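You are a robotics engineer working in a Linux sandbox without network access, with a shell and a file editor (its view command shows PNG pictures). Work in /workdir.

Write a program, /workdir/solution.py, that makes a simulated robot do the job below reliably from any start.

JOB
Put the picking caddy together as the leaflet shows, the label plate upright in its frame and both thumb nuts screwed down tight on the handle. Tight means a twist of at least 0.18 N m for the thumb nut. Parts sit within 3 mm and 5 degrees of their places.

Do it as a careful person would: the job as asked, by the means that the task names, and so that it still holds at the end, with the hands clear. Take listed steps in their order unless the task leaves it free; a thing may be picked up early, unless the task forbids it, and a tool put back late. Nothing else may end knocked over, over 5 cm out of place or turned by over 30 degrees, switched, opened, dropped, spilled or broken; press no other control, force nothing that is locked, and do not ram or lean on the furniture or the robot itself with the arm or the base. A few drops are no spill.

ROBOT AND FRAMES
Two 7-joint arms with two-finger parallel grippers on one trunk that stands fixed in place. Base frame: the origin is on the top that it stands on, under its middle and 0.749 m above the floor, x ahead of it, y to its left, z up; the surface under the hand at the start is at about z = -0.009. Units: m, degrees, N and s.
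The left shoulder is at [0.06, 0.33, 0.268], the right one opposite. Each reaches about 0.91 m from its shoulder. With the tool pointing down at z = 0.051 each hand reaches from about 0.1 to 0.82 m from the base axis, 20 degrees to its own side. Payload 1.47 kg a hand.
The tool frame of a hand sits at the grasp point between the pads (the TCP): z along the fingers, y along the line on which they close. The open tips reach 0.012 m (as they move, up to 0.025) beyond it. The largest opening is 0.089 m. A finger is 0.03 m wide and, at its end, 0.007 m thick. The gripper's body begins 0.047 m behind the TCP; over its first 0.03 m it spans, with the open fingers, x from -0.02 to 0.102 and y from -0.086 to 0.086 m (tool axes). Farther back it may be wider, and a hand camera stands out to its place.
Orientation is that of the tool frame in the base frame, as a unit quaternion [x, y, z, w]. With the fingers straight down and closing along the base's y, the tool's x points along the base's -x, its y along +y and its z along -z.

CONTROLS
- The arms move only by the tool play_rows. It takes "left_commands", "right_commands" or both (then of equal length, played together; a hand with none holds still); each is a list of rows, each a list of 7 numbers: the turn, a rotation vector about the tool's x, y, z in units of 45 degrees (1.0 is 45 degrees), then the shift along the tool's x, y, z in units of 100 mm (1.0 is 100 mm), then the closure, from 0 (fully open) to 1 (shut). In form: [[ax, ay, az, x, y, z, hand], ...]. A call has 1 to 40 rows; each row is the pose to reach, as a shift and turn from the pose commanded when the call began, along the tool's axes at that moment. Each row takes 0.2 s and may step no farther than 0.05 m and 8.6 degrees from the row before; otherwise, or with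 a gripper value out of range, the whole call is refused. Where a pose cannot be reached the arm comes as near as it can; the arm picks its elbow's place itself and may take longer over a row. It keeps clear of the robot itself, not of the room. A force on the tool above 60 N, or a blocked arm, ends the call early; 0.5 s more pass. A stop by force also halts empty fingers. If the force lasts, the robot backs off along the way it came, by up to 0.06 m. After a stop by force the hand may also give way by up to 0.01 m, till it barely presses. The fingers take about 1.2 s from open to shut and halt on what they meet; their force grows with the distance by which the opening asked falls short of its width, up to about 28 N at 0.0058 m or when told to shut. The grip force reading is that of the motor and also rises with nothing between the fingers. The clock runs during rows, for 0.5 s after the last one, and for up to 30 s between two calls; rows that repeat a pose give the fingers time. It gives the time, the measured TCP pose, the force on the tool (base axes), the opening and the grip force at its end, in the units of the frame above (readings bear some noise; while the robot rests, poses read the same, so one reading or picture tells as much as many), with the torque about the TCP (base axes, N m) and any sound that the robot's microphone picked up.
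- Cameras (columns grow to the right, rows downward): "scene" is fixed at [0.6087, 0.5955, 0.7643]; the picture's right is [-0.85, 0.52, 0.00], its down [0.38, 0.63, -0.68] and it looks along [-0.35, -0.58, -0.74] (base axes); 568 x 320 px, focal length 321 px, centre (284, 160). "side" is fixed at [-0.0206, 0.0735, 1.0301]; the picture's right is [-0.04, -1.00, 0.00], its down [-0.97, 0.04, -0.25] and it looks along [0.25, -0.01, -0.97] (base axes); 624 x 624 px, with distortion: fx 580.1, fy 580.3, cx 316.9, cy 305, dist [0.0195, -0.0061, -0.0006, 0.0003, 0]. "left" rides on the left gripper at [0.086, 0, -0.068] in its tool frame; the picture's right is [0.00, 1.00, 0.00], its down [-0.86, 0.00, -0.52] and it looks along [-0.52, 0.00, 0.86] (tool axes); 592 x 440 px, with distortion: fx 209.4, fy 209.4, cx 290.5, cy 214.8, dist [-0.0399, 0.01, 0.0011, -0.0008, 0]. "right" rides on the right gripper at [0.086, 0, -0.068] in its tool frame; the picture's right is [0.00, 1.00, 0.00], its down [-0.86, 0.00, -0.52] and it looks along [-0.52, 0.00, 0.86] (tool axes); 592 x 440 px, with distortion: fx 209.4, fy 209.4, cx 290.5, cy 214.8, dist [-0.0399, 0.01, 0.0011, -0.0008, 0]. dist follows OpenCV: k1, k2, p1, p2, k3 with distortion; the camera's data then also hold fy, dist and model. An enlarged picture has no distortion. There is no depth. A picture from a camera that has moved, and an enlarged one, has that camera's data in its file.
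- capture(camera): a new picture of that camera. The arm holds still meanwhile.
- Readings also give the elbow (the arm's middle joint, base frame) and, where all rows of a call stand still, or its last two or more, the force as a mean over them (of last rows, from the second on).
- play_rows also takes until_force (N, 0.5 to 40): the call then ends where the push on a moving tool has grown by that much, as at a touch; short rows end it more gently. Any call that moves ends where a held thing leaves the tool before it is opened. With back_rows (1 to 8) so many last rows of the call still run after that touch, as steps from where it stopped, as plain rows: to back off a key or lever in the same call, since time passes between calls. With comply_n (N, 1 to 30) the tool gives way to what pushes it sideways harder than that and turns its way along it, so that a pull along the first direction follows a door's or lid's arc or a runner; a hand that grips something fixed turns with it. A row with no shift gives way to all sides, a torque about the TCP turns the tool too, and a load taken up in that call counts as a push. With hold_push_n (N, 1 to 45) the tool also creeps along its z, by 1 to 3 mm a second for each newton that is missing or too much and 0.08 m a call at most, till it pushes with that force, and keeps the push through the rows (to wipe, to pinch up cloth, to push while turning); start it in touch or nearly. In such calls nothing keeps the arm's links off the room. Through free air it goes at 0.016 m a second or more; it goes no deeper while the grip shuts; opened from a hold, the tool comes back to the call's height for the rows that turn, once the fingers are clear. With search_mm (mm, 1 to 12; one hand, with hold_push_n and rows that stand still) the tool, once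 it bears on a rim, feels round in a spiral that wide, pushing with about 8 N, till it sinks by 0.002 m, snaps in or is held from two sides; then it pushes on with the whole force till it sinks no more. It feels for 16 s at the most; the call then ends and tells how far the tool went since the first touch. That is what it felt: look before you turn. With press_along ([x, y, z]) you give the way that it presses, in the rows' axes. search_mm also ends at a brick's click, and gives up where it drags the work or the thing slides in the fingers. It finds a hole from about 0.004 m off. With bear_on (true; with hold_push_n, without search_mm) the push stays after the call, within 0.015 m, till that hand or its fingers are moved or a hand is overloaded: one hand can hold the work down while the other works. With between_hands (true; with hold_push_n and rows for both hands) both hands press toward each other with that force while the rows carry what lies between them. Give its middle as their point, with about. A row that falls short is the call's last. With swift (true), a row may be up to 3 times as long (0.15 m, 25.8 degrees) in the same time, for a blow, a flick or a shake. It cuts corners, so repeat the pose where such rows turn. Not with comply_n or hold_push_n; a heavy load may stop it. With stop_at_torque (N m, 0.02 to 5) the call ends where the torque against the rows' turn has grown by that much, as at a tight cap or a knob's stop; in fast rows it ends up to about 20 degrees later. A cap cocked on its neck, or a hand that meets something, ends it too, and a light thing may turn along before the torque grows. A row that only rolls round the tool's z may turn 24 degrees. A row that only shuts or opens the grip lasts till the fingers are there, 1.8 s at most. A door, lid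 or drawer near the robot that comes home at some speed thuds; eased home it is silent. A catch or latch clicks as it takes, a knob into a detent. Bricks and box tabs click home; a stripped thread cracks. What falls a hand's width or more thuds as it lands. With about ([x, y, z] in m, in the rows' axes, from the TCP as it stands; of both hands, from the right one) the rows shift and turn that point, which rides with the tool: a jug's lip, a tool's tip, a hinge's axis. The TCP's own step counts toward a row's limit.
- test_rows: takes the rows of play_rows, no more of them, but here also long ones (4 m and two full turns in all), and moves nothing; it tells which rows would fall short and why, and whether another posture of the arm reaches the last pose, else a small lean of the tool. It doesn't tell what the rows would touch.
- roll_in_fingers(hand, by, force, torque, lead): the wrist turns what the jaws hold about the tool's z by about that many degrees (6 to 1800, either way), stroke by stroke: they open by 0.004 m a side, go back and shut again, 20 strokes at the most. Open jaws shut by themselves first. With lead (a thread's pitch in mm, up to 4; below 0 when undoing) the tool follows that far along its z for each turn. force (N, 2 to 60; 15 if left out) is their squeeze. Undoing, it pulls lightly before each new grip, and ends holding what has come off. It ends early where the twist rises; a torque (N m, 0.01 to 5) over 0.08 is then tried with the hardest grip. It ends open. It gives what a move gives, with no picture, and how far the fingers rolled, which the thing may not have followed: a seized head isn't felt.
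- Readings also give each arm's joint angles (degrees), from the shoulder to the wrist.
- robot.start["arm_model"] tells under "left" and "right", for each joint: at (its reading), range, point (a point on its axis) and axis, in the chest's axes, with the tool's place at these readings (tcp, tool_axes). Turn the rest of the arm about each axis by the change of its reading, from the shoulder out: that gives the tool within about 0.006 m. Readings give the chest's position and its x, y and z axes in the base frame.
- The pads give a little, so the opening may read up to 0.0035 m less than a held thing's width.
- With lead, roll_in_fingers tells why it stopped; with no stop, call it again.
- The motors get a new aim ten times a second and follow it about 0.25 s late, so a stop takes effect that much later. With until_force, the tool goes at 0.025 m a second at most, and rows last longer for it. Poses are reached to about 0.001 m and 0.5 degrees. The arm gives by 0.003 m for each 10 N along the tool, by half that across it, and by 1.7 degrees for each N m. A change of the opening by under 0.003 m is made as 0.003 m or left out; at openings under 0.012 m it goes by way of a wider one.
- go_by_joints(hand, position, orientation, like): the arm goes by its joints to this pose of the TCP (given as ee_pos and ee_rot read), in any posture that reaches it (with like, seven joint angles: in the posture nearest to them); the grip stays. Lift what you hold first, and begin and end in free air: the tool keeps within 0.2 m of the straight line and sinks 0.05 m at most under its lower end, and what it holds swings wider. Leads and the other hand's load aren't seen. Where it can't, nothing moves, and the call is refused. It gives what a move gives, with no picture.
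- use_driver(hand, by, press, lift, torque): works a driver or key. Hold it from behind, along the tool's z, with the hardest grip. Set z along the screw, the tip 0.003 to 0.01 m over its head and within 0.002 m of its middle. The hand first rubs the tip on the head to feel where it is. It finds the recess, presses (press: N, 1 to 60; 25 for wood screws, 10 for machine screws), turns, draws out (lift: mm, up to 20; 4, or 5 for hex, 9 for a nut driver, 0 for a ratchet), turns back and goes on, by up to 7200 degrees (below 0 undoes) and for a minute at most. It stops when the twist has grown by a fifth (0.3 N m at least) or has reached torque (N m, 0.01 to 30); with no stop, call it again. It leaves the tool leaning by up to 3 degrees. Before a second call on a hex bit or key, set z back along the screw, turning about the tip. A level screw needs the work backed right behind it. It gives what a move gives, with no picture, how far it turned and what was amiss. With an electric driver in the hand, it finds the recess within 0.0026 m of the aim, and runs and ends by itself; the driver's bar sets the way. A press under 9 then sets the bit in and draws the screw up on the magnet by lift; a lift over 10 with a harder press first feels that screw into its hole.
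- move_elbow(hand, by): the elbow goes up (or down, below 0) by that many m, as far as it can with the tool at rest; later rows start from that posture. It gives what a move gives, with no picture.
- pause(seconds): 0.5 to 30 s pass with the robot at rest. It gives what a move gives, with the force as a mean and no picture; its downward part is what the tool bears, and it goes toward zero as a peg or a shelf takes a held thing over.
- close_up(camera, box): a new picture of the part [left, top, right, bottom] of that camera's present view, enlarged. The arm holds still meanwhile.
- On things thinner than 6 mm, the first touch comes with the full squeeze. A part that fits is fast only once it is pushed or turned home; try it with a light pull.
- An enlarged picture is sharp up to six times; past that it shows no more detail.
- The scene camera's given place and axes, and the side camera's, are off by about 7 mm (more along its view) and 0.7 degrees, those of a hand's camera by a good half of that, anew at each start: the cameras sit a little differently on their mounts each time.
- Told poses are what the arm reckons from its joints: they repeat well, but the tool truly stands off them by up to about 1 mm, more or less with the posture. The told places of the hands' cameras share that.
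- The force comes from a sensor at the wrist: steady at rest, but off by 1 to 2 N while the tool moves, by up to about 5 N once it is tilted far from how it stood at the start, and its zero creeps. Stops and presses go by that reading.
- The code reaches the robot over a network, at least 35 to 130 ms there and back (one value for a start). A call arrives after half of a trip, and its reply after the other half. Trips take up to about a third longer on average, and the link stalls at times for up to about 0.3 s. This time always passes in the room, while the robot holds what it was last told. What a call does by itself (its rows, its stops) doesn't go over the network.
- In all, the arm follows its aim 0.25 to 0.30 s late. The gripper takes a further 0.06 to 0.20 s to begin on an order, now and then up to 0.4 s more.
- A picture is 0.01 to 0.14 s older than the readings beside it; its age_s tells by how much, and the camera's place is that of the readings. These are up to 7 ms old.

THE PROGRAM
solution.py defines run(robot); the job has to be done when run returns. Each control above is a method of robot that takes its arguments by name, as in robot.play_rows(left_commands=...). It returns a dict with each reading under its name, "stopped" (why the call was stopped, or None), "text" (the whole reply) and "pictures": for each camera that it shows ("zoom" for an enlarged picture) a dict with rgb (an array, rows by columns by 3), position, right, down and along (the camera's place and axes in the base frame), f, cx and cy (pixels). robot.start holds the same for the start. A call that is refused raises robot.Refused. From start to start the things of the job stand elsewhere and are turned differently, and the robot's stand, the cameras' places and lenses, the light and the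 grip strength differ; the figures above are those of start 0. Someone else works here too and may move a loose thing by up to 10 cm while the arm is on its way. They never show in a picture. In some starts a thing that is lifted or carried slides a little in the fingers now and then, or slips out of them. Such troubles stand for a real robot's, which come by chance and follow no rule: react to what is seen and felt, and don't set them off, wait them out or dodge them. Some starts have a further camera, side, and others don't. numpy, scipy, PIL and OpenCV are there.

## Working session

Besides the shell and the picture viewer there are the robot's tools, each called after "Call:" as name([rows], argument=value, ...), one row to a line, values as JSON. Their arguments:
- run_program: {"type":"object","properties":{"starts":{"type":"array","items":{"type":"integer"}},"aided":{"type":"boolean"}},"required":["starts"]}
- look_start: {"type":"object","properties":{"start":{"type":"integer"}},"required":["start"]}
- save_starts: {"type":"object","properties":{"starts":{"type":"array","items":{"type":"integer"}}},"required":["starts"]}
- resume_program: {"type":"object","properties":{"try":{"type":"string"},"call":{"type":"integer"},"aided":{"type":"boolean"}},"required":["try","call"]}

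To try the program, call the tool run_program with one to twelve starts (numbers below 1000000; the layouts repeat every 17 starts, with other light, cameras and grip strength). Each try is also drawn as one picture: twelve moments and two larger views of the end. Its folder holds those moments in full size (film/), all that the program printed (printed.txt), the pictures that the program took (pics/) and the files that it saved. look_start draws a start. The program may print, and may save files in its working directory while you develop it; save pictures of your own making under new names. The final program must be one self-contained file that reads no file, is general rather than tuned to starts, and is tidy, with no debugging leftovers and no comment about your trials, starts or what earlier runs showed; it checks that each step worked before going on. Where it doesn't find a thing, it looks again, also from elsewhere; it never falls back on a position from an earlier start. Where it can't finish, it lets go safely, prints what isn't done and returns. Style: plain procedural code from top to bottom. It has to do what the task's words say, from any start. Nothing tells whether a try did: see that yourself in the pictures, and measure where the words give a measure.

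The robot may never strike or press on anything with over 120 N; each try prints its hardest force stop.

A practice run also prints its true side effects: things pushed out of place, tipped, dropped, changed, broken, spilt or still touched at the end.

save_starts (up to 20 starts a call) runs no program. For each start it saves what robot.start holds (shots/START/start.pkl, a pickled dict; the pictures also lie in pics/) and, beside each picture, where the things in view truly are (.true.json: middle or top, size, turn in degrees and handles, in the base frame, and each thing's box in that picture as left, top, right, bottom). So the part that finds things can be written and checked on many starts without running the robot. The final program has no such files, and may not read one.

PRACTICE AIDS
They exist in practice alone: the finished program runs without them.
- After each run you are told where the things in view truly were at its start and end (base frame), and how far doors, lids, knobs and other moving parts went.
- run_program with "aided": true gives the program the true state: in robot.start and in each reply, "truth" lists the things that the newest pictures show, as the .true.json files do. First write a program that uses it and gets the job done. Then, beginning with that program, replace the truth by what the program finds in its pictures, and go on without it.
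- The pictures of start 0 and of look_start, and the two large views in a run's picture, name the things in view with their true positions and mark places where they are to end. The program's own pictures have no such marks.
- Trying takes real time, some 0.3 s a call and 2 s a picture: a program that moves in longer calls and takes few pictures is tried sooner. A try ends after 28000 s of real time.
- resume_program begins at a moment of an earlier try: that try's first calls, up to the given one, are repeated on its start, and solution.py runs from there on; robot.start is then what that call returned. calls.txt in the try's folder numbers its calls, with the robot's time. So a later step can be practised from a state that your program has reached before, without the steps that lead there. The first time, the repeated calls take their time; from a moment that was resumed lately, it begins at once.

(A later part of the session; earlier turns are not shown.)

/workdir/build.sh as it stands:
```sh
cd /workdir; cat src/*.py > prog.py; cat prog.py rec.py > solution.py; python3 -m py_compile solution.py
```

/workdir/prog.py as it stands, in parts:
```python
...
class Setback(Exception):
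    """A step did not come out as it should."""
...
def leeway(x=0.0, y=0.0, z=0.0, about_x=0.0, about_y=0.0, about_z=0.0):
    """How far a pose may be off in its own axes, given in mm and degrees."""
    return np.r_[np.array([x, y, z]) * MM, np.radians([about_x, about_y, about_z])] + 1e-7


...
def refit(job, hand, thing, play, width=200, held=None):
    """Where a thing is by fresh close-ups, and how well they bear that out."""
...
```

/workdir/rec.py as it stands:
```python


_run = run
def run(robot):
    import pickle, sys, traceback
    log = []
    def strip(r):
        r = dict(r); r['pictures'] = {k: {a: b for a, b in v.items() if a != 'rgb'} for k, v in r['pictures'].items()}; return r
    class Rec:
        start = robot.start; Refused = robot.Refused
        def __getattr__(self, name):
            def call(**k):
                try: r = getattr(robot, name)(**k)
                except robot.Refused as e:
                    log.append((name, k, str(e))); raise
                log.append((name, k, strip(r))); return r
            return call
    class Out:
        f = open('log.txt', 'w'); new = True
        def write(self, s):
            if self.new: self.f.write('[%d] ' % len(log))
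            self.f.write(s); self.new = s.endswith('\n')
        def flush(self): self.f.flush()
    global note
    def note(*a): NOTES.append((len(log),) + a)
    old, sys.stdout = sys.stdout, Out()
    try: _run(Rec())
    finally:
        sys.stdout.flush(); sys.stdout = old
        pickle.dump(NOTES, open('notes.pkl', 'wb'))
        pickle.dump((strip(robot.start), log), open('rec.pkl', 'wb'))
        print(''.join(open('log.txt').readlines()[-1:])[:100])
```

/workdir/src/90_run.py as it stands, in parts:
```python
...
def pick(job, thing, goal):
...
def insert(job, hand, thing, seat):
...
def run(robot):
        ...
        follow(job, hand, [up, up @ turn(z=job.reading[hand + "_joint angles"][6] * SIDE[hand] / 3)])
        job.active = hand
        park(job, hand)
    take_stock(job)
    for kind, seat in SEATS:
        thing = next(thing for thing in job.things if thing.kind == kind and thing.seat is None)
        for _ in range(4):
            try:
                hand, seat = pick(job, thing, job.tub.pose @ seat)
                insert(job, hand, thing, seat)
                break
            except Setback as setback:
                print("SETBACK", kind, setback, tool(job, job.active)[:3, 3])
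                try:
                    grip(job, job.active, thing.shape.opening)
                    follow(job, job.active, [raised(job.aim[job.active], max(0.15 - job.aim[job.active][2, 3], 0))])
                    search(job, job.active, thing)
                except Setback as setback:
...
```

Call:
run_program(starts=[0,1,2,3,4,5,6,7,9,11,12,15], aided=true)

```text
start 0: the program crashed; ended at 140 s after 60 calls; force stops 0; side effects: caddy spine is still touched; picture: runs/010_start0/film.png
truly, at the start (base frame, m): long partition middle [0.381, -0.175, 0.029], turned -88.0 degrees; short divider middle [0.314, 0.442, 0.028], turned 2.0 degrees; short divider middle [0.316, 0.392, 0.028], turned 2.0 degrees; short divider middle [0.318, 0.343, 0.028], turned 2.0 degrees; short divider middle [0.321, 0.293, 0.028], turned 2.0 degrees; label plate middle [0.208, 0.343, 0.021], turned -88.0 degrees; carry handle middle [0.149, -0.164, 0.023], turned -161.0 degrees; thumb nut middle [0.281, -0.274, -0.001], turned -33.0 degrees; thumb nut middle [0.516, -0.152, -0.001], turned -4.0 degrees; leaflet middle [0.565, 0.199, 0.123], turned -72.0 degrees; caddy tub middle [0.265, 0.095, 0.036], turned -88.0 degrees
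truly, at the end (base frame, m): long partition middle [0.268, 0.095, 0.121], turned -87.0 degrees; short divider middle [0.314, 0.442, 0.028], turned 2.0 degrees; short divider middle [0.316, 0.392, 0.028], turned 2.0 degrees; short divider middle [0.318, 0.343, 0.028], turned 2.0 degrees; short divider middle [0.321, 0.293, 0.028], turned 2.0 degrees; label plate middle [0.208, 0.343, 0.021], turned -88.0 degrees; carry handle middle [0.149, -0.164, 0.023], turned -161.0 degrees; thumb nut middle [0.281, -0.274, -0.001], turned -33.0 degrees; thumb nut middle [0.516, -0.152, -0.001], turned -4.0 degrees; caddy tub middle [0.265, 0.095, 0.036], turned -88.0 degrees; leaflet middle [0.565, 0.199, 0.123], turned -72.0 degrees
[60]   refit tub 4 [ 0.13 -0.79 -0.  ] [0.   0.   0.05] 0.81 0.95

Traceback (most recent call last):
  File "solution.py", line 879, in run
    try: _run(Rec())
         ~~~~^^^^^^^
  File "solution.py", line 840, in run
    insert(job, hand, thing, seat)
    ~~~~~~^^^^^^^^^^^^^^^^^^^^^^^^
  File "solution.py", line 802, in insert
    job.tub.pose, support = refit(job, hand, job.tub, leeway(2, 2, 1, 0, 0, 0.5), held=thing)
    ^^^^^^^^^^^^^^^^^^^^^
ValueError: too many values to unpack (expected 2)

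start 1: the program crashed; ended at 138 s after 60 calls; force stops 0; side effects: caddy spine is still touched; picture: runs/010_start1/film.png
truly, at the start (base frame, m): long partition middle [0.375, -0.181, 0.029], turned -89.0 degrees; short divider middle [0.321, 0.438, 0.028], turned 1.0 degrees; short divider middle [0.322, 0.388, 0.028], turned 1.0 degrees; short divider middle [0.323, 0.338, 0.028], turned 1.0 degrees; short divider middle [0.324, 0.288, 0.028], turned 1.0 degrees; label plate middle [0.213, 0.34, 0.021], turned -89.0 degrees; carry handle middle [0.27, -0.206, 0.023], turned -83.0 degrees; thumb nut middle [0.13, 0.018, -0.001], turned 30.0 degrees; thumb nut middle [0.095, -0.193, -0.001], turned 72.0 degrees; leaflet middle [0.5, 0.15, 0.123], turned -89.0 degrees; caddy tub middle [0.265, 0.091, 0.036], turned -89.0 degrees
truly, at the end (base frame, m): long partition middle [0.268, 0.092, 0.121], turned -89.0 degrees; short divider middle [0.321, 0.438, 0.028], turned 1.0 degrees; short divider middle [0.322, 0.388, 0.028], turned 1.0 degrees; short divider middle [0.323, 0.338, 0.028], turned 1.0 degrees; short divider middle [0.324, 0.288, 0.028], turned 1.0 degrees; label plate middle [0.213, 0.34, 0.021], turned -89.0 degrees; carry handle middle [0.27, -0.206, 0.023], turned -83.0 degrees; thumb nut middle [0.13, 0.018, -0.001], turned 30.0 degrees; thumb nut middle [0.095, -0.193, -0.001], turned 72.0 degrees; caddy tub middle [0.265, 0.091, 0.036], turned -89.0 degrees; leaflet middle [0.5, 0.15, 0.123], turned -89.0 degrees
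[60]   refit tub 4 [ 0.58 -0.19 -0.32] [-0.    0.   -0.01] 0.85 0.95

Traceback (most recent call last):
  File "solution.py", line 879, in run
    try: _run(Rec())
         ~~~~^^^^^^^
  File "solution.py", line 840, in run
    insert(job, hand, thing, seat)
    ~~~~~~^^^^^^^^^^^^^^^^^^^^^^^^
  File "solution.py", line 802, in insert
    job.tub.pose, support = refit(job, hand, job.tub, leeway(2, 2, 1, 0, 0, 0.5), held=thing)
    ^^^^^^^^^^^^^^^^^^^^^
ValueError: too many values to unpack (expected 2)

start 2: the program crashed; ended at 150 s after 63 calls; force stops 0; side effects: caddy spine is still touched; picture: runs/010_start2/film.png
truly, at the start (base frame, m): long partition middle [0.406, 0.0, 0.029], turned -96.0 degrees; short divider middle [0.431, 0.621, 0.028], turned -6.0 degrees; short divider middle [0.425, 0.571, 0.028], turned -6.0 degrees; short divider middle [0.42, 0.522, 0.028], turned -6.0 degrees; short divider middle [0.415, 0.472, 0.028], turned -6.0 degrees; label plate middle [0.311, 0.538, 0.021], turned -96.0 degrees; carry handle middle [0.195, -0.114, 0.023], turned 21.0 degrees; thumb nut middle [0.488, 0.043, -0.001], turned 23.0 degrees; thumb nut middle [0.583, 0.007, -0.001], turned -76.0 degrees; caddy tub middle [0.331, 0.285, 0.036], turned -96.0 degrees; leaflet middle [0.614, 0.359, 0.124], turned -98.0 degrees
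truly, at the end (base frame, m): long partition middle [0.335, 0.286, 0.122], turned -96.0 degrees; short divider middle [0.431, 0.621, 0.028], turned -6.0 degrees; short divider middle [0.425, 0.571, 0.028], turned -6.0 degrees; short divider middle [0.42, 0.522, 0.028], turned -6.0 degrees; short divider middle [0.415, 0.472, 0.028], turned -6.0 degrees; label plate middle [0.311, 0.538, 0.021], turned -96.0 degrees; carry handle middle [0.195, -0.114, 0.023], turned 21.0 degrees; thumb nut middle [0.488, 0.043, -0.001], turned 23.0 degrees; thumb nut middle [0.583, 0.007, -0.001], turned -76.0 degrees; caddy tub middle [0.331, 0.285, 0.036], turned -96.0 degrees; leaflet middle [0.614, 0.359, 0.124], turned -98.0 degrees
[63]   refit tub 4 [ 0.6  -0.83 -0.66] [ 0.   -0.    0.01] 0.8 0.95

Traceback (most recent call last):
  File "solution.py", line 879, in run
    try: _run(Rec())
         ~~~~^^^^^^^
  File "solution.py", line 840, in run
    insert(job, hand, thing, seat)
    ~~~~~~^^^^^^^^^^^^^^^^^^^^^^^^
  File "solution.py", line 802, in insert
    job.tub.pose, support = refit(job, hand, job.tub, leeway(2, 2, 1, 0, 0, 0.5), held=thing)
    ^^^^^^^^^^^^^^^^^^^^^
ValueError: too many values to unpack (expected 2)

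start 3: the program crashed; ended at 135 s after 59 calls; force stops 0; side effects: caddy spine is still touched; picture: runs/010_start3/film.png
truly, at the start (base frame, m): long partition middle [0.372, -0.123, 0.031], turned -93.0 degrees; short divider middle [0.364, 0.498, 0.03], turned -3.0 degrees; short divider middle [0.361, 0.448, 0.03], turned -3.0 degrees; short divider middle [0.359, 0.398, 0.03], turned -3.0 degrees; short divider middle [0.356, 0.348, 0.03], turned -3.0 degrees; label plate middle [0.249, 0.409, 0.023], turned -93.0 degrees; carry handle middle [0.192, -0.012, 0.025], turned 170.0 degrees; thumb nut middle [0.423, 0.195, 0.001], turned 19.0 degrees; thumb nut middle [0.127, -0.205, 0.001], turned -101.0 degrees; leaflet middle [0.599, 0.186, 0.125], turned -106.0 degrees; caddy tub middle [0.283, 0.157, 0.038], turned -93.0 degrees
truly, at the end (base frame, m): long partition middle [0.285, 0.158, 0.123], turned -93.0 degrees; short divider middle [0.364, 0.498, 0.03], turned -3.0 degrees; short divider middle [0.361, 0.448, 0.03], turned -3.0 degrees; short divider middle [0.359, 0.398, 0.03], turned -3.0 degrees; short divider middle [0.356, 0.348, 0.03], turned -3.0 degrees; label plate middle [0.249, 0.409, 0.023], turned -93.0 degrees; carry handle middle [0.192, -0.012, 0.025], turned 170.0 degrees; thumb nut middle [0.423, 0.195, 0.001], turned 19.0 degrees; thumb nut middle [0.127, -0.205, 0.001], turned -101.0 degrees; caddy tub middle [0.283, 0.157, 0.038], turned -93.0 degrees; leaflet middle [0.599, 0.186, 0.125], turned -106.0 degrees
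[59]   refit tub 4 [-0.12 -0.67 -0.28] [-0.    0.   -0.12] 0.79 0.95

Traceback (most recent call last):
  File "solution.py", line 879, in run
    try: _run(Rec())
         ~~~~^^^^^^^
  File "solution.py", line 840, in run
    insert(job, hand, thing, seat)
    ~~~~~~^^^^^^^^^^^^^^^^^^^^^^^^
  File "solution.py", line 802, in insert
    job.tub.pose, support = refit(job, hand, job.tub, leeway(2, 2, 1, 0, 0, 0.5), held=thing)
    ^^^^^^^^^^^^^^^^^^^^^
ValueError: too many values to unpack (expected 2)

start 4: the program crashed; ended at 140 s after 60 calls; force stops 0; side effects: caddy spine is still touched; picture: runs/010_start4/film.png
truly, at the start (base frame, m): long partition middle [0.333, -0.226, 0.033], turned -96.0 degrees; short divider middle [0.358, 0.395, 0.031], turned -6.0 degrees; short divider middle [0.353, 0.345, 0.031], turned -6.0 degrees; short divider middle [0.348, 0.296, 0.031], turned -6.0 degrees; short divider middle [0.342, 0.246, 0.031], turned -6.0 degrees; label plate middle [0.239, 0.312, 0.024], turned -96.0 degrees; carry handle middle [0.043, -0.174, 0.026], turned 170.0 degrees; thumb nut middle [0.13, 0.114, 0.002], turned 0.0 degrees; thumb nut middle [0.398, -0.196, 0.002], turned 155.0 degrees; caddy tub middle [0.259, 0.059, 0.039], turned -96.0 degrees; leaflet middle [0.593, -0.036, 0.127], turned -89.0 degrees
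truly, at the end (base frame, m): long partition middle [0.263, 0.059, 0.125], turned -96.0 degrees; short divider middle [0.358, 0.395, 0.031], turned -6.0 degrees; short divider middle [0.353, 0.345, 0.031], turned -6.0 degrees; short divider middle [0.348, 0.296, 0.031], turned -6.0 degrees; short divider middle [0.342, 0.246, 0.031], turned -6.0 degrees; label plate middle [0.239, 0.312, 0.024], turned -96.0 degrees; carry handle middle [0.043, -0.174, 0.026], turned 170.0 degrees; thumb nut middle [0.13, 0.114, 0.002], turned 0.0 degrees; thumb nut middle [0.398, -0.196, 0.002], turned 155.0 degrees; caddy tub middle [0.259, 0.059, 0.039], turned -96.0 degrees; leaflet middle [0.593, -0.036, 0.127], turned -89.0 degrees
[60]   refit tub 4 [ 0.03 -0.1  -1.77] [0.   0.   0.04] 0.79 0.95

Traceback (most recent call last):
  File "solution.py", line 879, in run
    try: _run(Rec())
         ~~~~^^^^^^^
  File "solution.py", line 840, in run
    insert(job, hand, thing, seat)
    ~~~~~~^^^^^^^^^^^^^^^^^^^^^^^^
  File "solution.py", line 802, in insert
    job.tub.pose, support = refit(job, hand, job.tub, leeway(2, 2, 1, 0, 0, 0.5), held=thing)
    ^^^^^^^^^^^^^^^^^^^^^
ValueError: too many values to unpack (expected 2)

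start 5: the program crashed; ended at 139 s after 60 calls; force stops 0; side effects: caddy spine is still touched; picture: runs/010_start5/film.png
truly, at the start (base frame, m): long partition middle [0.404, -0.186, 0.034], turned -87.0 degrees; short divider middle [0.334, 0.432, 0.033], turned 3.0 degrees; short divider middle [0.337, 0.382, 0.033], turned 3.0 degrees; short divider middle [0.339, 0.332, 0.033], turned 3.0 degrees; short divider middle [0.342, 0.282, 0.033], turned 3.0 degrees; label plate middle [0.229, 0.332, 0.026], turned -87.0 degrees; carry handle middle [0.308, -0.246, 0.028], turned -72.0 degrees; thumb nut middle [0.099, -0.229, 0.004], turned 19.0 degrees; thumb nut middle [0.145, -0.082, 0.004], turned 146.0 degrees; leaflet middle [0.609, 0.068, 0.128], turned -71.0 degrees; caddy tub middle [0.287, 0.084, 0.041], turned -87.0 degrees
truly, at the end (base frame, m): long partition middle [0.29, 0.084, 0.121], turned -87.0 degrees; short divider middle [0.334, 0.432, 0.033], turned 3.0 degrees; short divider middle [0.337, 0.382, 0.033], turned 3.0 degrees; short divider middle [0.339, 0.332, 0.033], turned 3.0 degrees; short divider middle [0.342, 0.282, 0.033], turned 3.0 degrees; label plate middle [0.229, 0.332, 0.026], turned -87.0 degrees; carry handle middle [0.308, -0.246, 0.028], turned -72.0 degrees; thumb nut middle [0.099, -0.229, 0.004], turned 19.0 degrees; thumb nut middle [0.145, -0.082, 0.004], turned 146.0 degrees; caddy tub middle [0.287, 0.084, 0.041], turned -87.0 degrees; leaflet middle [0.609, 0.068, 0.128], turned -71.0 degrees
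[60]   refit tub 4 [ 0.24 -0.13 -1.76] [-0.    0.   -0.04] 0.81 0.95

Traceback (most recent call last):
  File "solution.py", line 879, in run
    try: _run(Rec())
         ~~~~^^^^^^^
  File "solution.py", line 840, in run
    insert(job, hand, thing, seat)
    ~~~~~~^^^^^^^^^^^^^^^^^^^^^^^^
  File "solution.py", line 802, in insert
    job.tub.pose, support = refit(job, hand, job.tub, leeway(2, 2, 1, 0, 0, 0.5), held=thing)
    ^^^^^^^^^^^^^^^^^^^^^
ValueError: too many values to unpack (expected 2)

start 6: the program crashed; ended at 137 s after 61 calls; force stops 0; side effects: caddy spine is still touched; picture: runs/010_start6/film.png
truly, at the start (base frame, m): long partition middle [0.353, -0.503, 0.029], turned -90.0 degrees; short divider middle [0.313, 0.117, 0.028], turned 0.0 degrees; short divider middle [0.313, 0.067, 0.028], turned 0.0 degrees; short divider middle [0.313, 0.017, 0.028], turned 0.0 degrees; short divider middle [0.313, -0.033, 0.028], turned 0.0 degrees; label plate middle [0.203, 0.022, 0.021], turned -90.0 degrees; carry handle middle [0.046, -0.544, 0.023], turned -128.0 degrees; thumb nut middle [0.394, -0.233, -0.001], turned 80.0 degrees; thumb nut middle [0.262, -0.474, -0.001], turned 30.0 degrees; leaflet middle [0.57, -0.165, 0.123], turned -77.0 degrees; caddy tub middle [0.249, -0.228, 0.036], turned -90.0 degrees
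truly, at the end (base frame, m): long partition middle [0.252, -0.229, 0.121], turned -90.0 degrees; short divider middle [0.313, 0.117, 0.028], turned 0.0 degrees; short divider middle [0.313, 0.067, 0.028], turned 0.0 degrees; short divider middle [0.313, 0.017, 0.028], turned 0.0 degrees; short divider middle [0.313, -0.033, 0.028], turned 0.0 degrees; label plate middle [0.203, 0.022, 0.021], turned -90.0 degrees; carry handle middle [0.046, -0.544, 0.023], turned -128.0 degrees; thumb nut middle [0.394, -0.233, -0.001], turned 80.0 degrees; thumb nut middle [0.262, -0.474, -0.001], turned 30.0 degrees; caddy tub middle [0.249, -0.228, 0.036], turned -90.0 degrees; leaflet middle [0.57, -0.165, 0.123], turned -77.0 degrees
[61]   refit tub 4 [ 0.46  0.57 -1.99] [-0.    0.    0.02] 0.67 0.95

Traceback (most recent call last):
  File "solution.py", line 879, in run
    try: _run(Rec())
         ~~~~^^^^^^^
  File "solution.py", line 840, in run
    insert(job, hand, thing, seat)
    ~~~~~~^^^^^^^^^^^^^^^^^^^^^^^^
  File "solution.py", line 802, in insert
    job.tub.pose, support = refit(job, hand, job.tub, leeway(2, 2, 1, 0, 0, 0.5), held=thing)
    ^^^^^^^^^^^^^^^^^^^^^
ValueError: too many values to unpack (expected 2)

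start 7: the program crashed; ended at 135 s after 59 calls; force stops 0; side effects: caddy spine is still touched; picture: runs/010_start7/film.png
truly, at the start (base frame, m): long partition middle [0.352, -0.106, 0.034], turned -94.0 degrees; short divider middle [0.357, 0.515, 0.033], turned -4.0 degrees; short divider middle [0.353, 0.465, 0.033], turned -4.0 degrees; short divider middle [0.35, 0.415, 0.033], turned -4.0 degrees; short divider middle [0.346, 0.365, 0.033], turned -4.0 degrees; label plate middle [0.24, 0.428, 0.026], turned -94.0 degrees; carry handle middle [0.165, -0.21, 0.028], turned 150.0 degrees; thumb nut middle [0.316, -0.013, 0.004], turned -92.0 degrees; thumb nut middle [0.146, -0.038, 0.004], turned -170.0 degrees; leaflet middle [0.572, 0.146, 0.128], turned -98.0 degrees
truly, at the end (base frame, m): long partition middle [0.272, 0.176, 0.125], turned -94.0 degrees; short divider middle [0.357, 0.515, 0.033], turned -4.0 degrees; short divider middle [0.353, 0.465, 0.033], turned -4.0 degrees; short divider middle [0.35, 0.415, 0.033], turned -4.0 degrees; short divider middle [0.346, 0.365, 0.033], turned -4.0 degrees; label plate middle [0.24, 0.428, 0.026], turned -94.0 degrees; carry handle middle [0.165, -0.21, 0.028], turned 150.0 degrees; thumb nut middle [0.316, -0.013, 0.004], turned -92.0 degrees; thumb nut middle [0.146, -0.038, 0.004], turned -170.0 degrees; caddy tub middle [0.268, 0.176, 0.041], turned -94.0 degrees; leaflet middle [0.572, 0.146, 0.128], turned -98.0 degrees
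[59]   refit tub 4 [ 0.08 -0.22 -0.24] [ 0.   -0.   -0.03] 0.8 0.95

Traceback (most recent call last):
  File "solution.py", line 879, in run
    try: _run(Rec())
         ~~~~^^^^^^^
  File "solution.py", line 840, in run
    insert(job, hand, thing, seat)
    ~~~~~~^^^^^^^^^^^^^^^^^^^^^^^^
  File "solution.py", line 802, in insert
    job.tub.pose, support = refit(job, hand, job.tub, leeway(2, 2, 1, 0, 0, 0.5), held=thing)
    ^^^^^^^^^^^^^^^^^^^^^
ValueError: too many values to unpack (expected 2)

start 9: the program crashed; ended at 142 s after 61 calls; force stops 0; side effects: caddy spine is still touched; picture: runs/010_start9/film.png
truly, at the start (base frame, m): long partition middle [0.355, -0.365, 0.035], turned -97.0 degrees; short divider middle [0.387, 0.255, 0.033], turned -7.0 degrees; short divider middle [0.381, 0.205, 0.033], turned -7.0 degrees; short divider middle [0.375, 0.156, 0.033], turned -7.0 degrees; short divider middle [0.37, 0.106, 0.033], turned -7.0 degrees; label plate middle [0.267, 0.173, 0.026], turned -97.0 degrees; carry handle middle [0.468, -0.438, 0.028], turned -100.0 degrees; thumb nut middle [0.118, -0.266, 0.004], turned -7.0 degrees; thumb nut middle [0.293, -0.315, 0.004], turned 172.0 degrees; leaflet middle [0.63, -0.074, 0.129], turned -107.0 degrees; caddy tub middle [0.284, -0.08, 0.041], turned -97.0 degrees
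truly, at the end (base frame, m): long partition middle [0.289, -0.081, 0.126], turned -96.0 degrees; short divider middle [0.387, 0.255, 0.033], turned -7.0 degrees; short divider middle [0.381, 0.205, 0.033], turned -7.0 degrees; short divider middle [0.375, 0.156, 0.033], turned -7.0 degrees; short divider middle [0.37, 0.106, 0.033], turned -7.0 degrees; label plate middle [0.267, 0.173, 0.026], turned -97.0 degrees; carry handle middle [0.468, -0.438, 0.028], turned -100.0 degrees; thumb nut middle [0.118, -0.266, 0.004], turned -7.0 degrees; thumb nut middle [0.293, -0.315, 0.004], turned 172.0 degrees; caddy tub middle [0.284, -0.08, 0.041], turned -97.0 degrees; leaflet middle [0.63, -0.074, 0.129], turned -107.0 degrees
[61]   refit tub 4 [0.43 0.51 0.11] [ 0.    0.   -0.03] 0.81 0.95

Traceback (most recent call last):
  File "solution.py", line 879, in run
    try: _run(Rec())
         ~~~~^^^^^^^
  File "solution.py", line 840, in run
    insert(job, hand, thing, seat)
    ~~~~~~^^^^^^^^^^^^^^^^^^^^^^^^
  File "solution.py", line 802, in insert
    job.tub.pose, support = refit(job, hand, job.tub, leeway(2, 2, 1, 0, 0, 0.5), held=thing)
    ^^^^^^^^^^^^^^^^^^^^^
ValueError: too many values to unpack (expected 2)

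start 11: the program crashed; ended at 139 s after 60 calls; force stops 0; side effects: caddy spine is still touched; picture: runs/010_start11/film.png
truly, at the start (base frame, m): long partition middle [0.37, -0.293, 0.035], turned -94.0 degrees; short divider middle [0.375, 0.328, 0.034], turned -4.0 degrees; short divider middle [0.371, 0.278, 0.034], turned -4.0 degrees; short divider middle [0.368, 0.229, 0.034], turned -4.0 degrees; short divider middle [0.364, 0.179, 0.034], turned -4.0 degrees; label plate middle [0.259, 0.241, 0.027], turned -94.0 degrees; carry handle middle [0.187, -0.312, 0.029], turned -82.0 degrees; thumb nut middle [0.127, -0.021, 0.005], turned -97.0 degrees; thumb nut middle [0.526, -0.231, 0.005], turned 143.0 degrees; caddy tub middle [0.287, -0.011, 0.042], turned -94.0 degrees; leaflet middle [0.626, 0.022, 0.13], turned -89.0 degrees
truly, at the end (base frame, m): long partition middle [0.291, -0.011, 0.128], turned -94.0 degrees; short divider middle [0.375, 0.328, 0.034], turned -4.0 degrees; short divider middle [0.371, 0.278, 0.034], turned -4.0 degrees; short divider middle [0.368, 0.229, 0.034], turned -4.0 degrees; short divider middle [0.364, 0.179, 0.034], turned -4.0 degrees; label plate middle [0.259, 0.241, 0.027], turned -94.0 degrees; carry handle middle [0.187, -0.312, 0.029], turned -82.0 degrees; thumb nut middle [0.127, -0.021, 0.005], turned -97.0 degrees; thumb nut middle [0.526, -0.231, 0.005], turned 143.0 degrees; caddy tub middle [0.287, -0.011, 0.042], turned -94.0 degrees; leaflet middle [0.626, 0.022, 0.13], turned -89.0 degrees
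[60]   refit tub 4 [-0.07 -0.11 -0.65] [0.   0.   0.01] 0.82 0.95

Traceback (most recent call last):
  File "solution.py", line 879, in run
    try: _run(Rec())
         ~~~~^^^^^^^
  File "solution.py", line 840, in run
    insert(job, hand, thing, seat)
    ~~~~~~^^^^^^^^^^^^^^^^^^^^^^^^
  File "solution.py", line 802, in insert
    job.tub.pose, support = refit(job, hand, job.tub, leeway(2, 2, 1, 0, 0, 0.5), held=thing)
    ^^^^^^^^^^^^^^^^^^^^^
ValueError: too many values to unpack (expected 2)

start 12: the program crashed; ended at 134 s after 61 calls; force stops 0; side effects: caddy spine is still touched; picture: runs/010_start12/film.png
truly, at the start (base frame, m): long partition middle [0.416, -0.54, 0.033], turned -84.0 degrees; short divider middle [0.316, 0.073, 0.031], turned 6.0 degrees; short divider middle [0.321, 0.023, 0.031], turned 6.0 degrees; short divider middle [0.325, -0.026, 0.031], turned 6.0 degrees; short divider middle [0.33, -0.076, 0.031], turned 6.0 degrees; label plate middle [0.215, -0.032, 0.024], turned -84.0 degrees; carry handle middle [0.179, -0.569, 0.026], turned 115.0 degrees; thumb nut middle [0.468, -0.448, 0.002], turned -85.0 degrees; thumb nut middle [0.376, -0.6, 0.002], turned -138.0 degrees; leaflet middle [0.621, -0.283, 0.127], turned -75.0 degrees; caddy tub middle [0.286, -0.276, 0.039], turned -84.0 degrees
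truly, at the end (base frame, m): long partition middle [0.29, -0.277, 0.125], turned -85.0 degrees; short divider middle [0.316, 0.073, 0.031], turned 6.0 degrees; short divider middle [0.321, 0.023, 0.031], turned 6.0 degrees; short divider middle [0.325, -0.026, 0.031], turned 6.0 degrees; short divider middle [0.33, -0.076, 0.031], turned 6.0 degrees; label plate middle [0.215, -0.032, 0.024], turned -84.0 degrees; carry handle middle [0.179, -0.569, 0.026], turned 115.0 degrees; thumb nut middle [0.468, -0.448, 0.002], turned -85.0 degrees; thumb nut middle [0.376, -0.6, 0.002], turned -138.0 degrees; caddy tub middle [0.286, -0.276, 0.039], turned -84.0 degrees; leaflet middle [0.621, -0.283, 0.127], turned -75.0 degrees
[61]   refit tub 4 [-0.08  0.58 -0.22] [-0.   -0.   -0.03] 0.84 0.95

Traceback (most recent call last):
  File "solution.py", line 879, in run
    try: _run(Rec())
         ~~~~^^^^^^^
  File "solution.py", line 840, in run
    insert(job, hand, thing, seat)
    ~~~~~~^^^^^^^^^^^^^^^^^^^^^^^^
  File "solution.py", line 802, in insert
    job.tub.pose, support = refit(job, hand, job.tub, leeway(2, 2, 1, 0, 0, 0.5), held=thing)
    ^^^^^^^^^^^^^^^^^^^^^
ValueError: too many values to unpack (expected 2)

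start 15: the program crashed; ended at 133 s after 59 calls; force stops 0; side effects: caddy spine is still touched; picture: runs/010_start15/film.png
truly, at the start (base frame, m): long partition middle [0.378, -0.083, 0.032], turned -85.0 degrees; short divider middle [0.283, 0.531, 0.031], turned 5.0 degrees; short divider middle [0.288, 0.481, 0.031], turned 5.0 degrees; short divider middle [0.292, 0.431, 0.031], turned 5.0 degrees; short divider middle [0.296, 0.381, 0.031], turned 5.0 degrees; label plate middle [0.182, 0.426, 0.024], turned -85.0 degrees; carry handle middle [0.109, -0.12, 0.026], turned -83.0 degrees; thumb nut middle [0.116, 0.093, 0.002], turned 46.0 degrees; thumb nut middle [0.304, -0.044, 0.002], turned 77.0 degrees; leaflet middle [0.553, 0.154, 0.126], turned -81.0 degrees; caddy tub middle [0.25, 0.181, 0.039], turned -85.0 degrees
truly, at the end (base frame, m): long partition middle [0.254, 0.183, 0.124], turned -85.0 degrees; short divider middle [0.283, 0.531, 0.031], turned 5.0 degrees; short divider middle [0.288, 0.481, 0.031], turned 5.0 degrees; short divider middle [0.292, 0.431, 0.031], turned 5.0 degrees; short divider middle [0.296, 0.381, 0.031], turned 5.0 degrees; label plate middle [0.182, 0.426, 0.024], turned -85.0 degrees; carry handle middle [0.109, -0.12, 0.026], turned -83.0 degrees; thumb nut middle [0.116, 0.093, 0.002], turned 46.0 degrees; thumb nut middle [0.304, -0.044, 0.002], turned 77.0 degrees; caddy tub middle [0.25, 0.181, 0.039], turned -85.0 degrees; leaflet middle [0.553, 0.154, 0.126], turned -81.0 degrees
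[59]   refit tub 4 [ 0.06 -1.74 -0.13] [-0.    0.   -0.07] 0.75 0.95

Traceback (most recent call last):
  File "solution.py", line 879, in run
    try: _run(Rec())
         ~~~~^^^^^^^
  File "solution.py", line 840, in run
    insert(job, hand, thing, seat)
    ~~~~~~^^^^^^^^^^^^^^^^^^^^^^^^
  File "solution.py", line 802, in insert
    job.tub.pose, support = refit(job, hand, job.tub, leeway(2, 2, 1, 0, 0, 0.5), held=thing)
    ^^^^^^^^^^^^^^^^^^^^^
ValueError: too many values to unpack (expected 2)
```

```bash
cd /workdir && python3 - <<'E'
s=open('src/90_run.py').read()
s=s.replace('''    job.tub.pose, support = refit(job, hand, job.tub, leeway(2, 2, 1, 0, 0, 0.5), held=thing)
''','''    pose = refit(job, hand, job.tub, leeway(2, 2, 1, 0, 0, 0.5), held=thing)
    if pose is None:
        raise Setback("the tub is not in sight")
    job.tub.pose = pose
''')
s=s.replace('''                hand, seat = pick(job, thing, job.tub.pose @ seat)
                insert(job, hand, thing, seat)''','''                hand, turned = pick(job, thing, job.tub.pose @ seat)
                insert(job, hand, thing, turned)''')
open('src/90_run.py','w').write(s)
s=open('rec.py').read()
s=s.replace("    finally:","    except Exception: print(traceback.format_exc()[-900:].rstrip() + ' CRASH')\n    finally:")
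open('rec.py','w').write(s)
E
sh build.sh; grep -h -E "reach|SETBACK|play|spy" runs/010_*/log.txt | cut -c1-250; python3 -m pyflakes prog.py 2>&1 | head -5; rm -rf runs/010_*
```

```text
[56]   spy off [-1.7  0.3 -0.2] tilt 0 in tub [ -0.5  -1.9 130.8] [0.088, 0.155] 0.004
[56]   spy off [-0.   0.2 -0. ] tilt 0 in tub [ -0.5   0.2 130.5] [0.087, 0.154] 0.004
[56]   spy off [-0.1  0.2  0.1] tilt 0 in tub [  0.1   0.4 131.3] [0.095, 0.162] 0.004
[48]    reach right 13 right hand would fall short: row 5, 6, 7, 8, 9, 10 (row 5: joint 2, 7 at its end (1 is at the shoulder); short by 0.032 m and 99.0 degrees; another posture of the arm reaches the last pose)
[49]    reach right 12 right hand would fall short: row 5, 6, 7, 8, 9, 10, 11, 12 (row 5: joint 2, 7 at its end (1 is at the shoulder); short by 0.032 m and 99.0 degrees; another posture of the arm reaches the last pose)
[57]   spy off [-0.4  0.4  0.8] tilt 0 in tub [  0.2  -0.8 129.5] [0.091, 0.158] 0.0039
[55]   spy off [ 0.7  0.4 -0.2] tilt 0 in tub [  0.1   0.4 130.7] [0.091, 0.158] 0.004
[52]    play  2.5 0.2 [0.2, 0.4, 0.4] 0.0184 []
[59]   spy off [-0.8  0.7  0.4] tilt 0 in tub [ -1.1   1.1 130.6] [0.088, 0.155] 0.004
[55]   spy off [ 0.4  0.1 -0.1] tilt 0 in tub [ -0.4   0.9 130.4] [0.09, 0.157] 0.0041
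[56]   spy off [-0.   0.3  0.4] tilt 0 in tub [  0.2   0.6 129.8] [0.091, 0.158] 0.0039
[56]   spy off [-0.1  0.2  6.4] tilt 0 in tub [  0.2  -0.5 124.8] [0.087, 0.155] 0.0039
[48]    reach right 13 right hand would fall short: row 5, 6, 7, 8, 9, 10 (row 5: joint 2, 7 at its end (1 is at the shoulder); short by 0.026 m and 84.0 degrees; another posture of the arm reaches the last pose)
[49]    reach right 12 right hand would fall short: row 5, 6, 7, 8, 9, 10, 11, 12 (row 5: joint 2, 7 at its end (1 is at the shoulder); short by 0.026 m and 84.0 degrees; another posture of the arm reaches the last pose)
[57]   spy off [-0.1  0.5  0.8] tilt 0 in tub [ -0.2  -0.1 129.1] [0.087, 0.154] 0.0039
[55]   spy off [-1.2  0.4  0.8] tilt 0 in tub [  0.8  -0.3 129.4] [0.092, 0.159] 0.004
[49]    reach right 14 right hand would fall short: row 6, 7, 8, 9, 10, 11 (row 6: joint 2, 7 at its end (1 is at the shoulder); short by 0.01 m and 53.0 degrees; another posture of the arm reaches the last pose)
[57]   spy off [-0.7 -0.5  0. ] tilt 0 in tub [  0.6  -0.3 129.6] [0.092, 0.159] 0.0039
python3.13: No module named pyflakes
```

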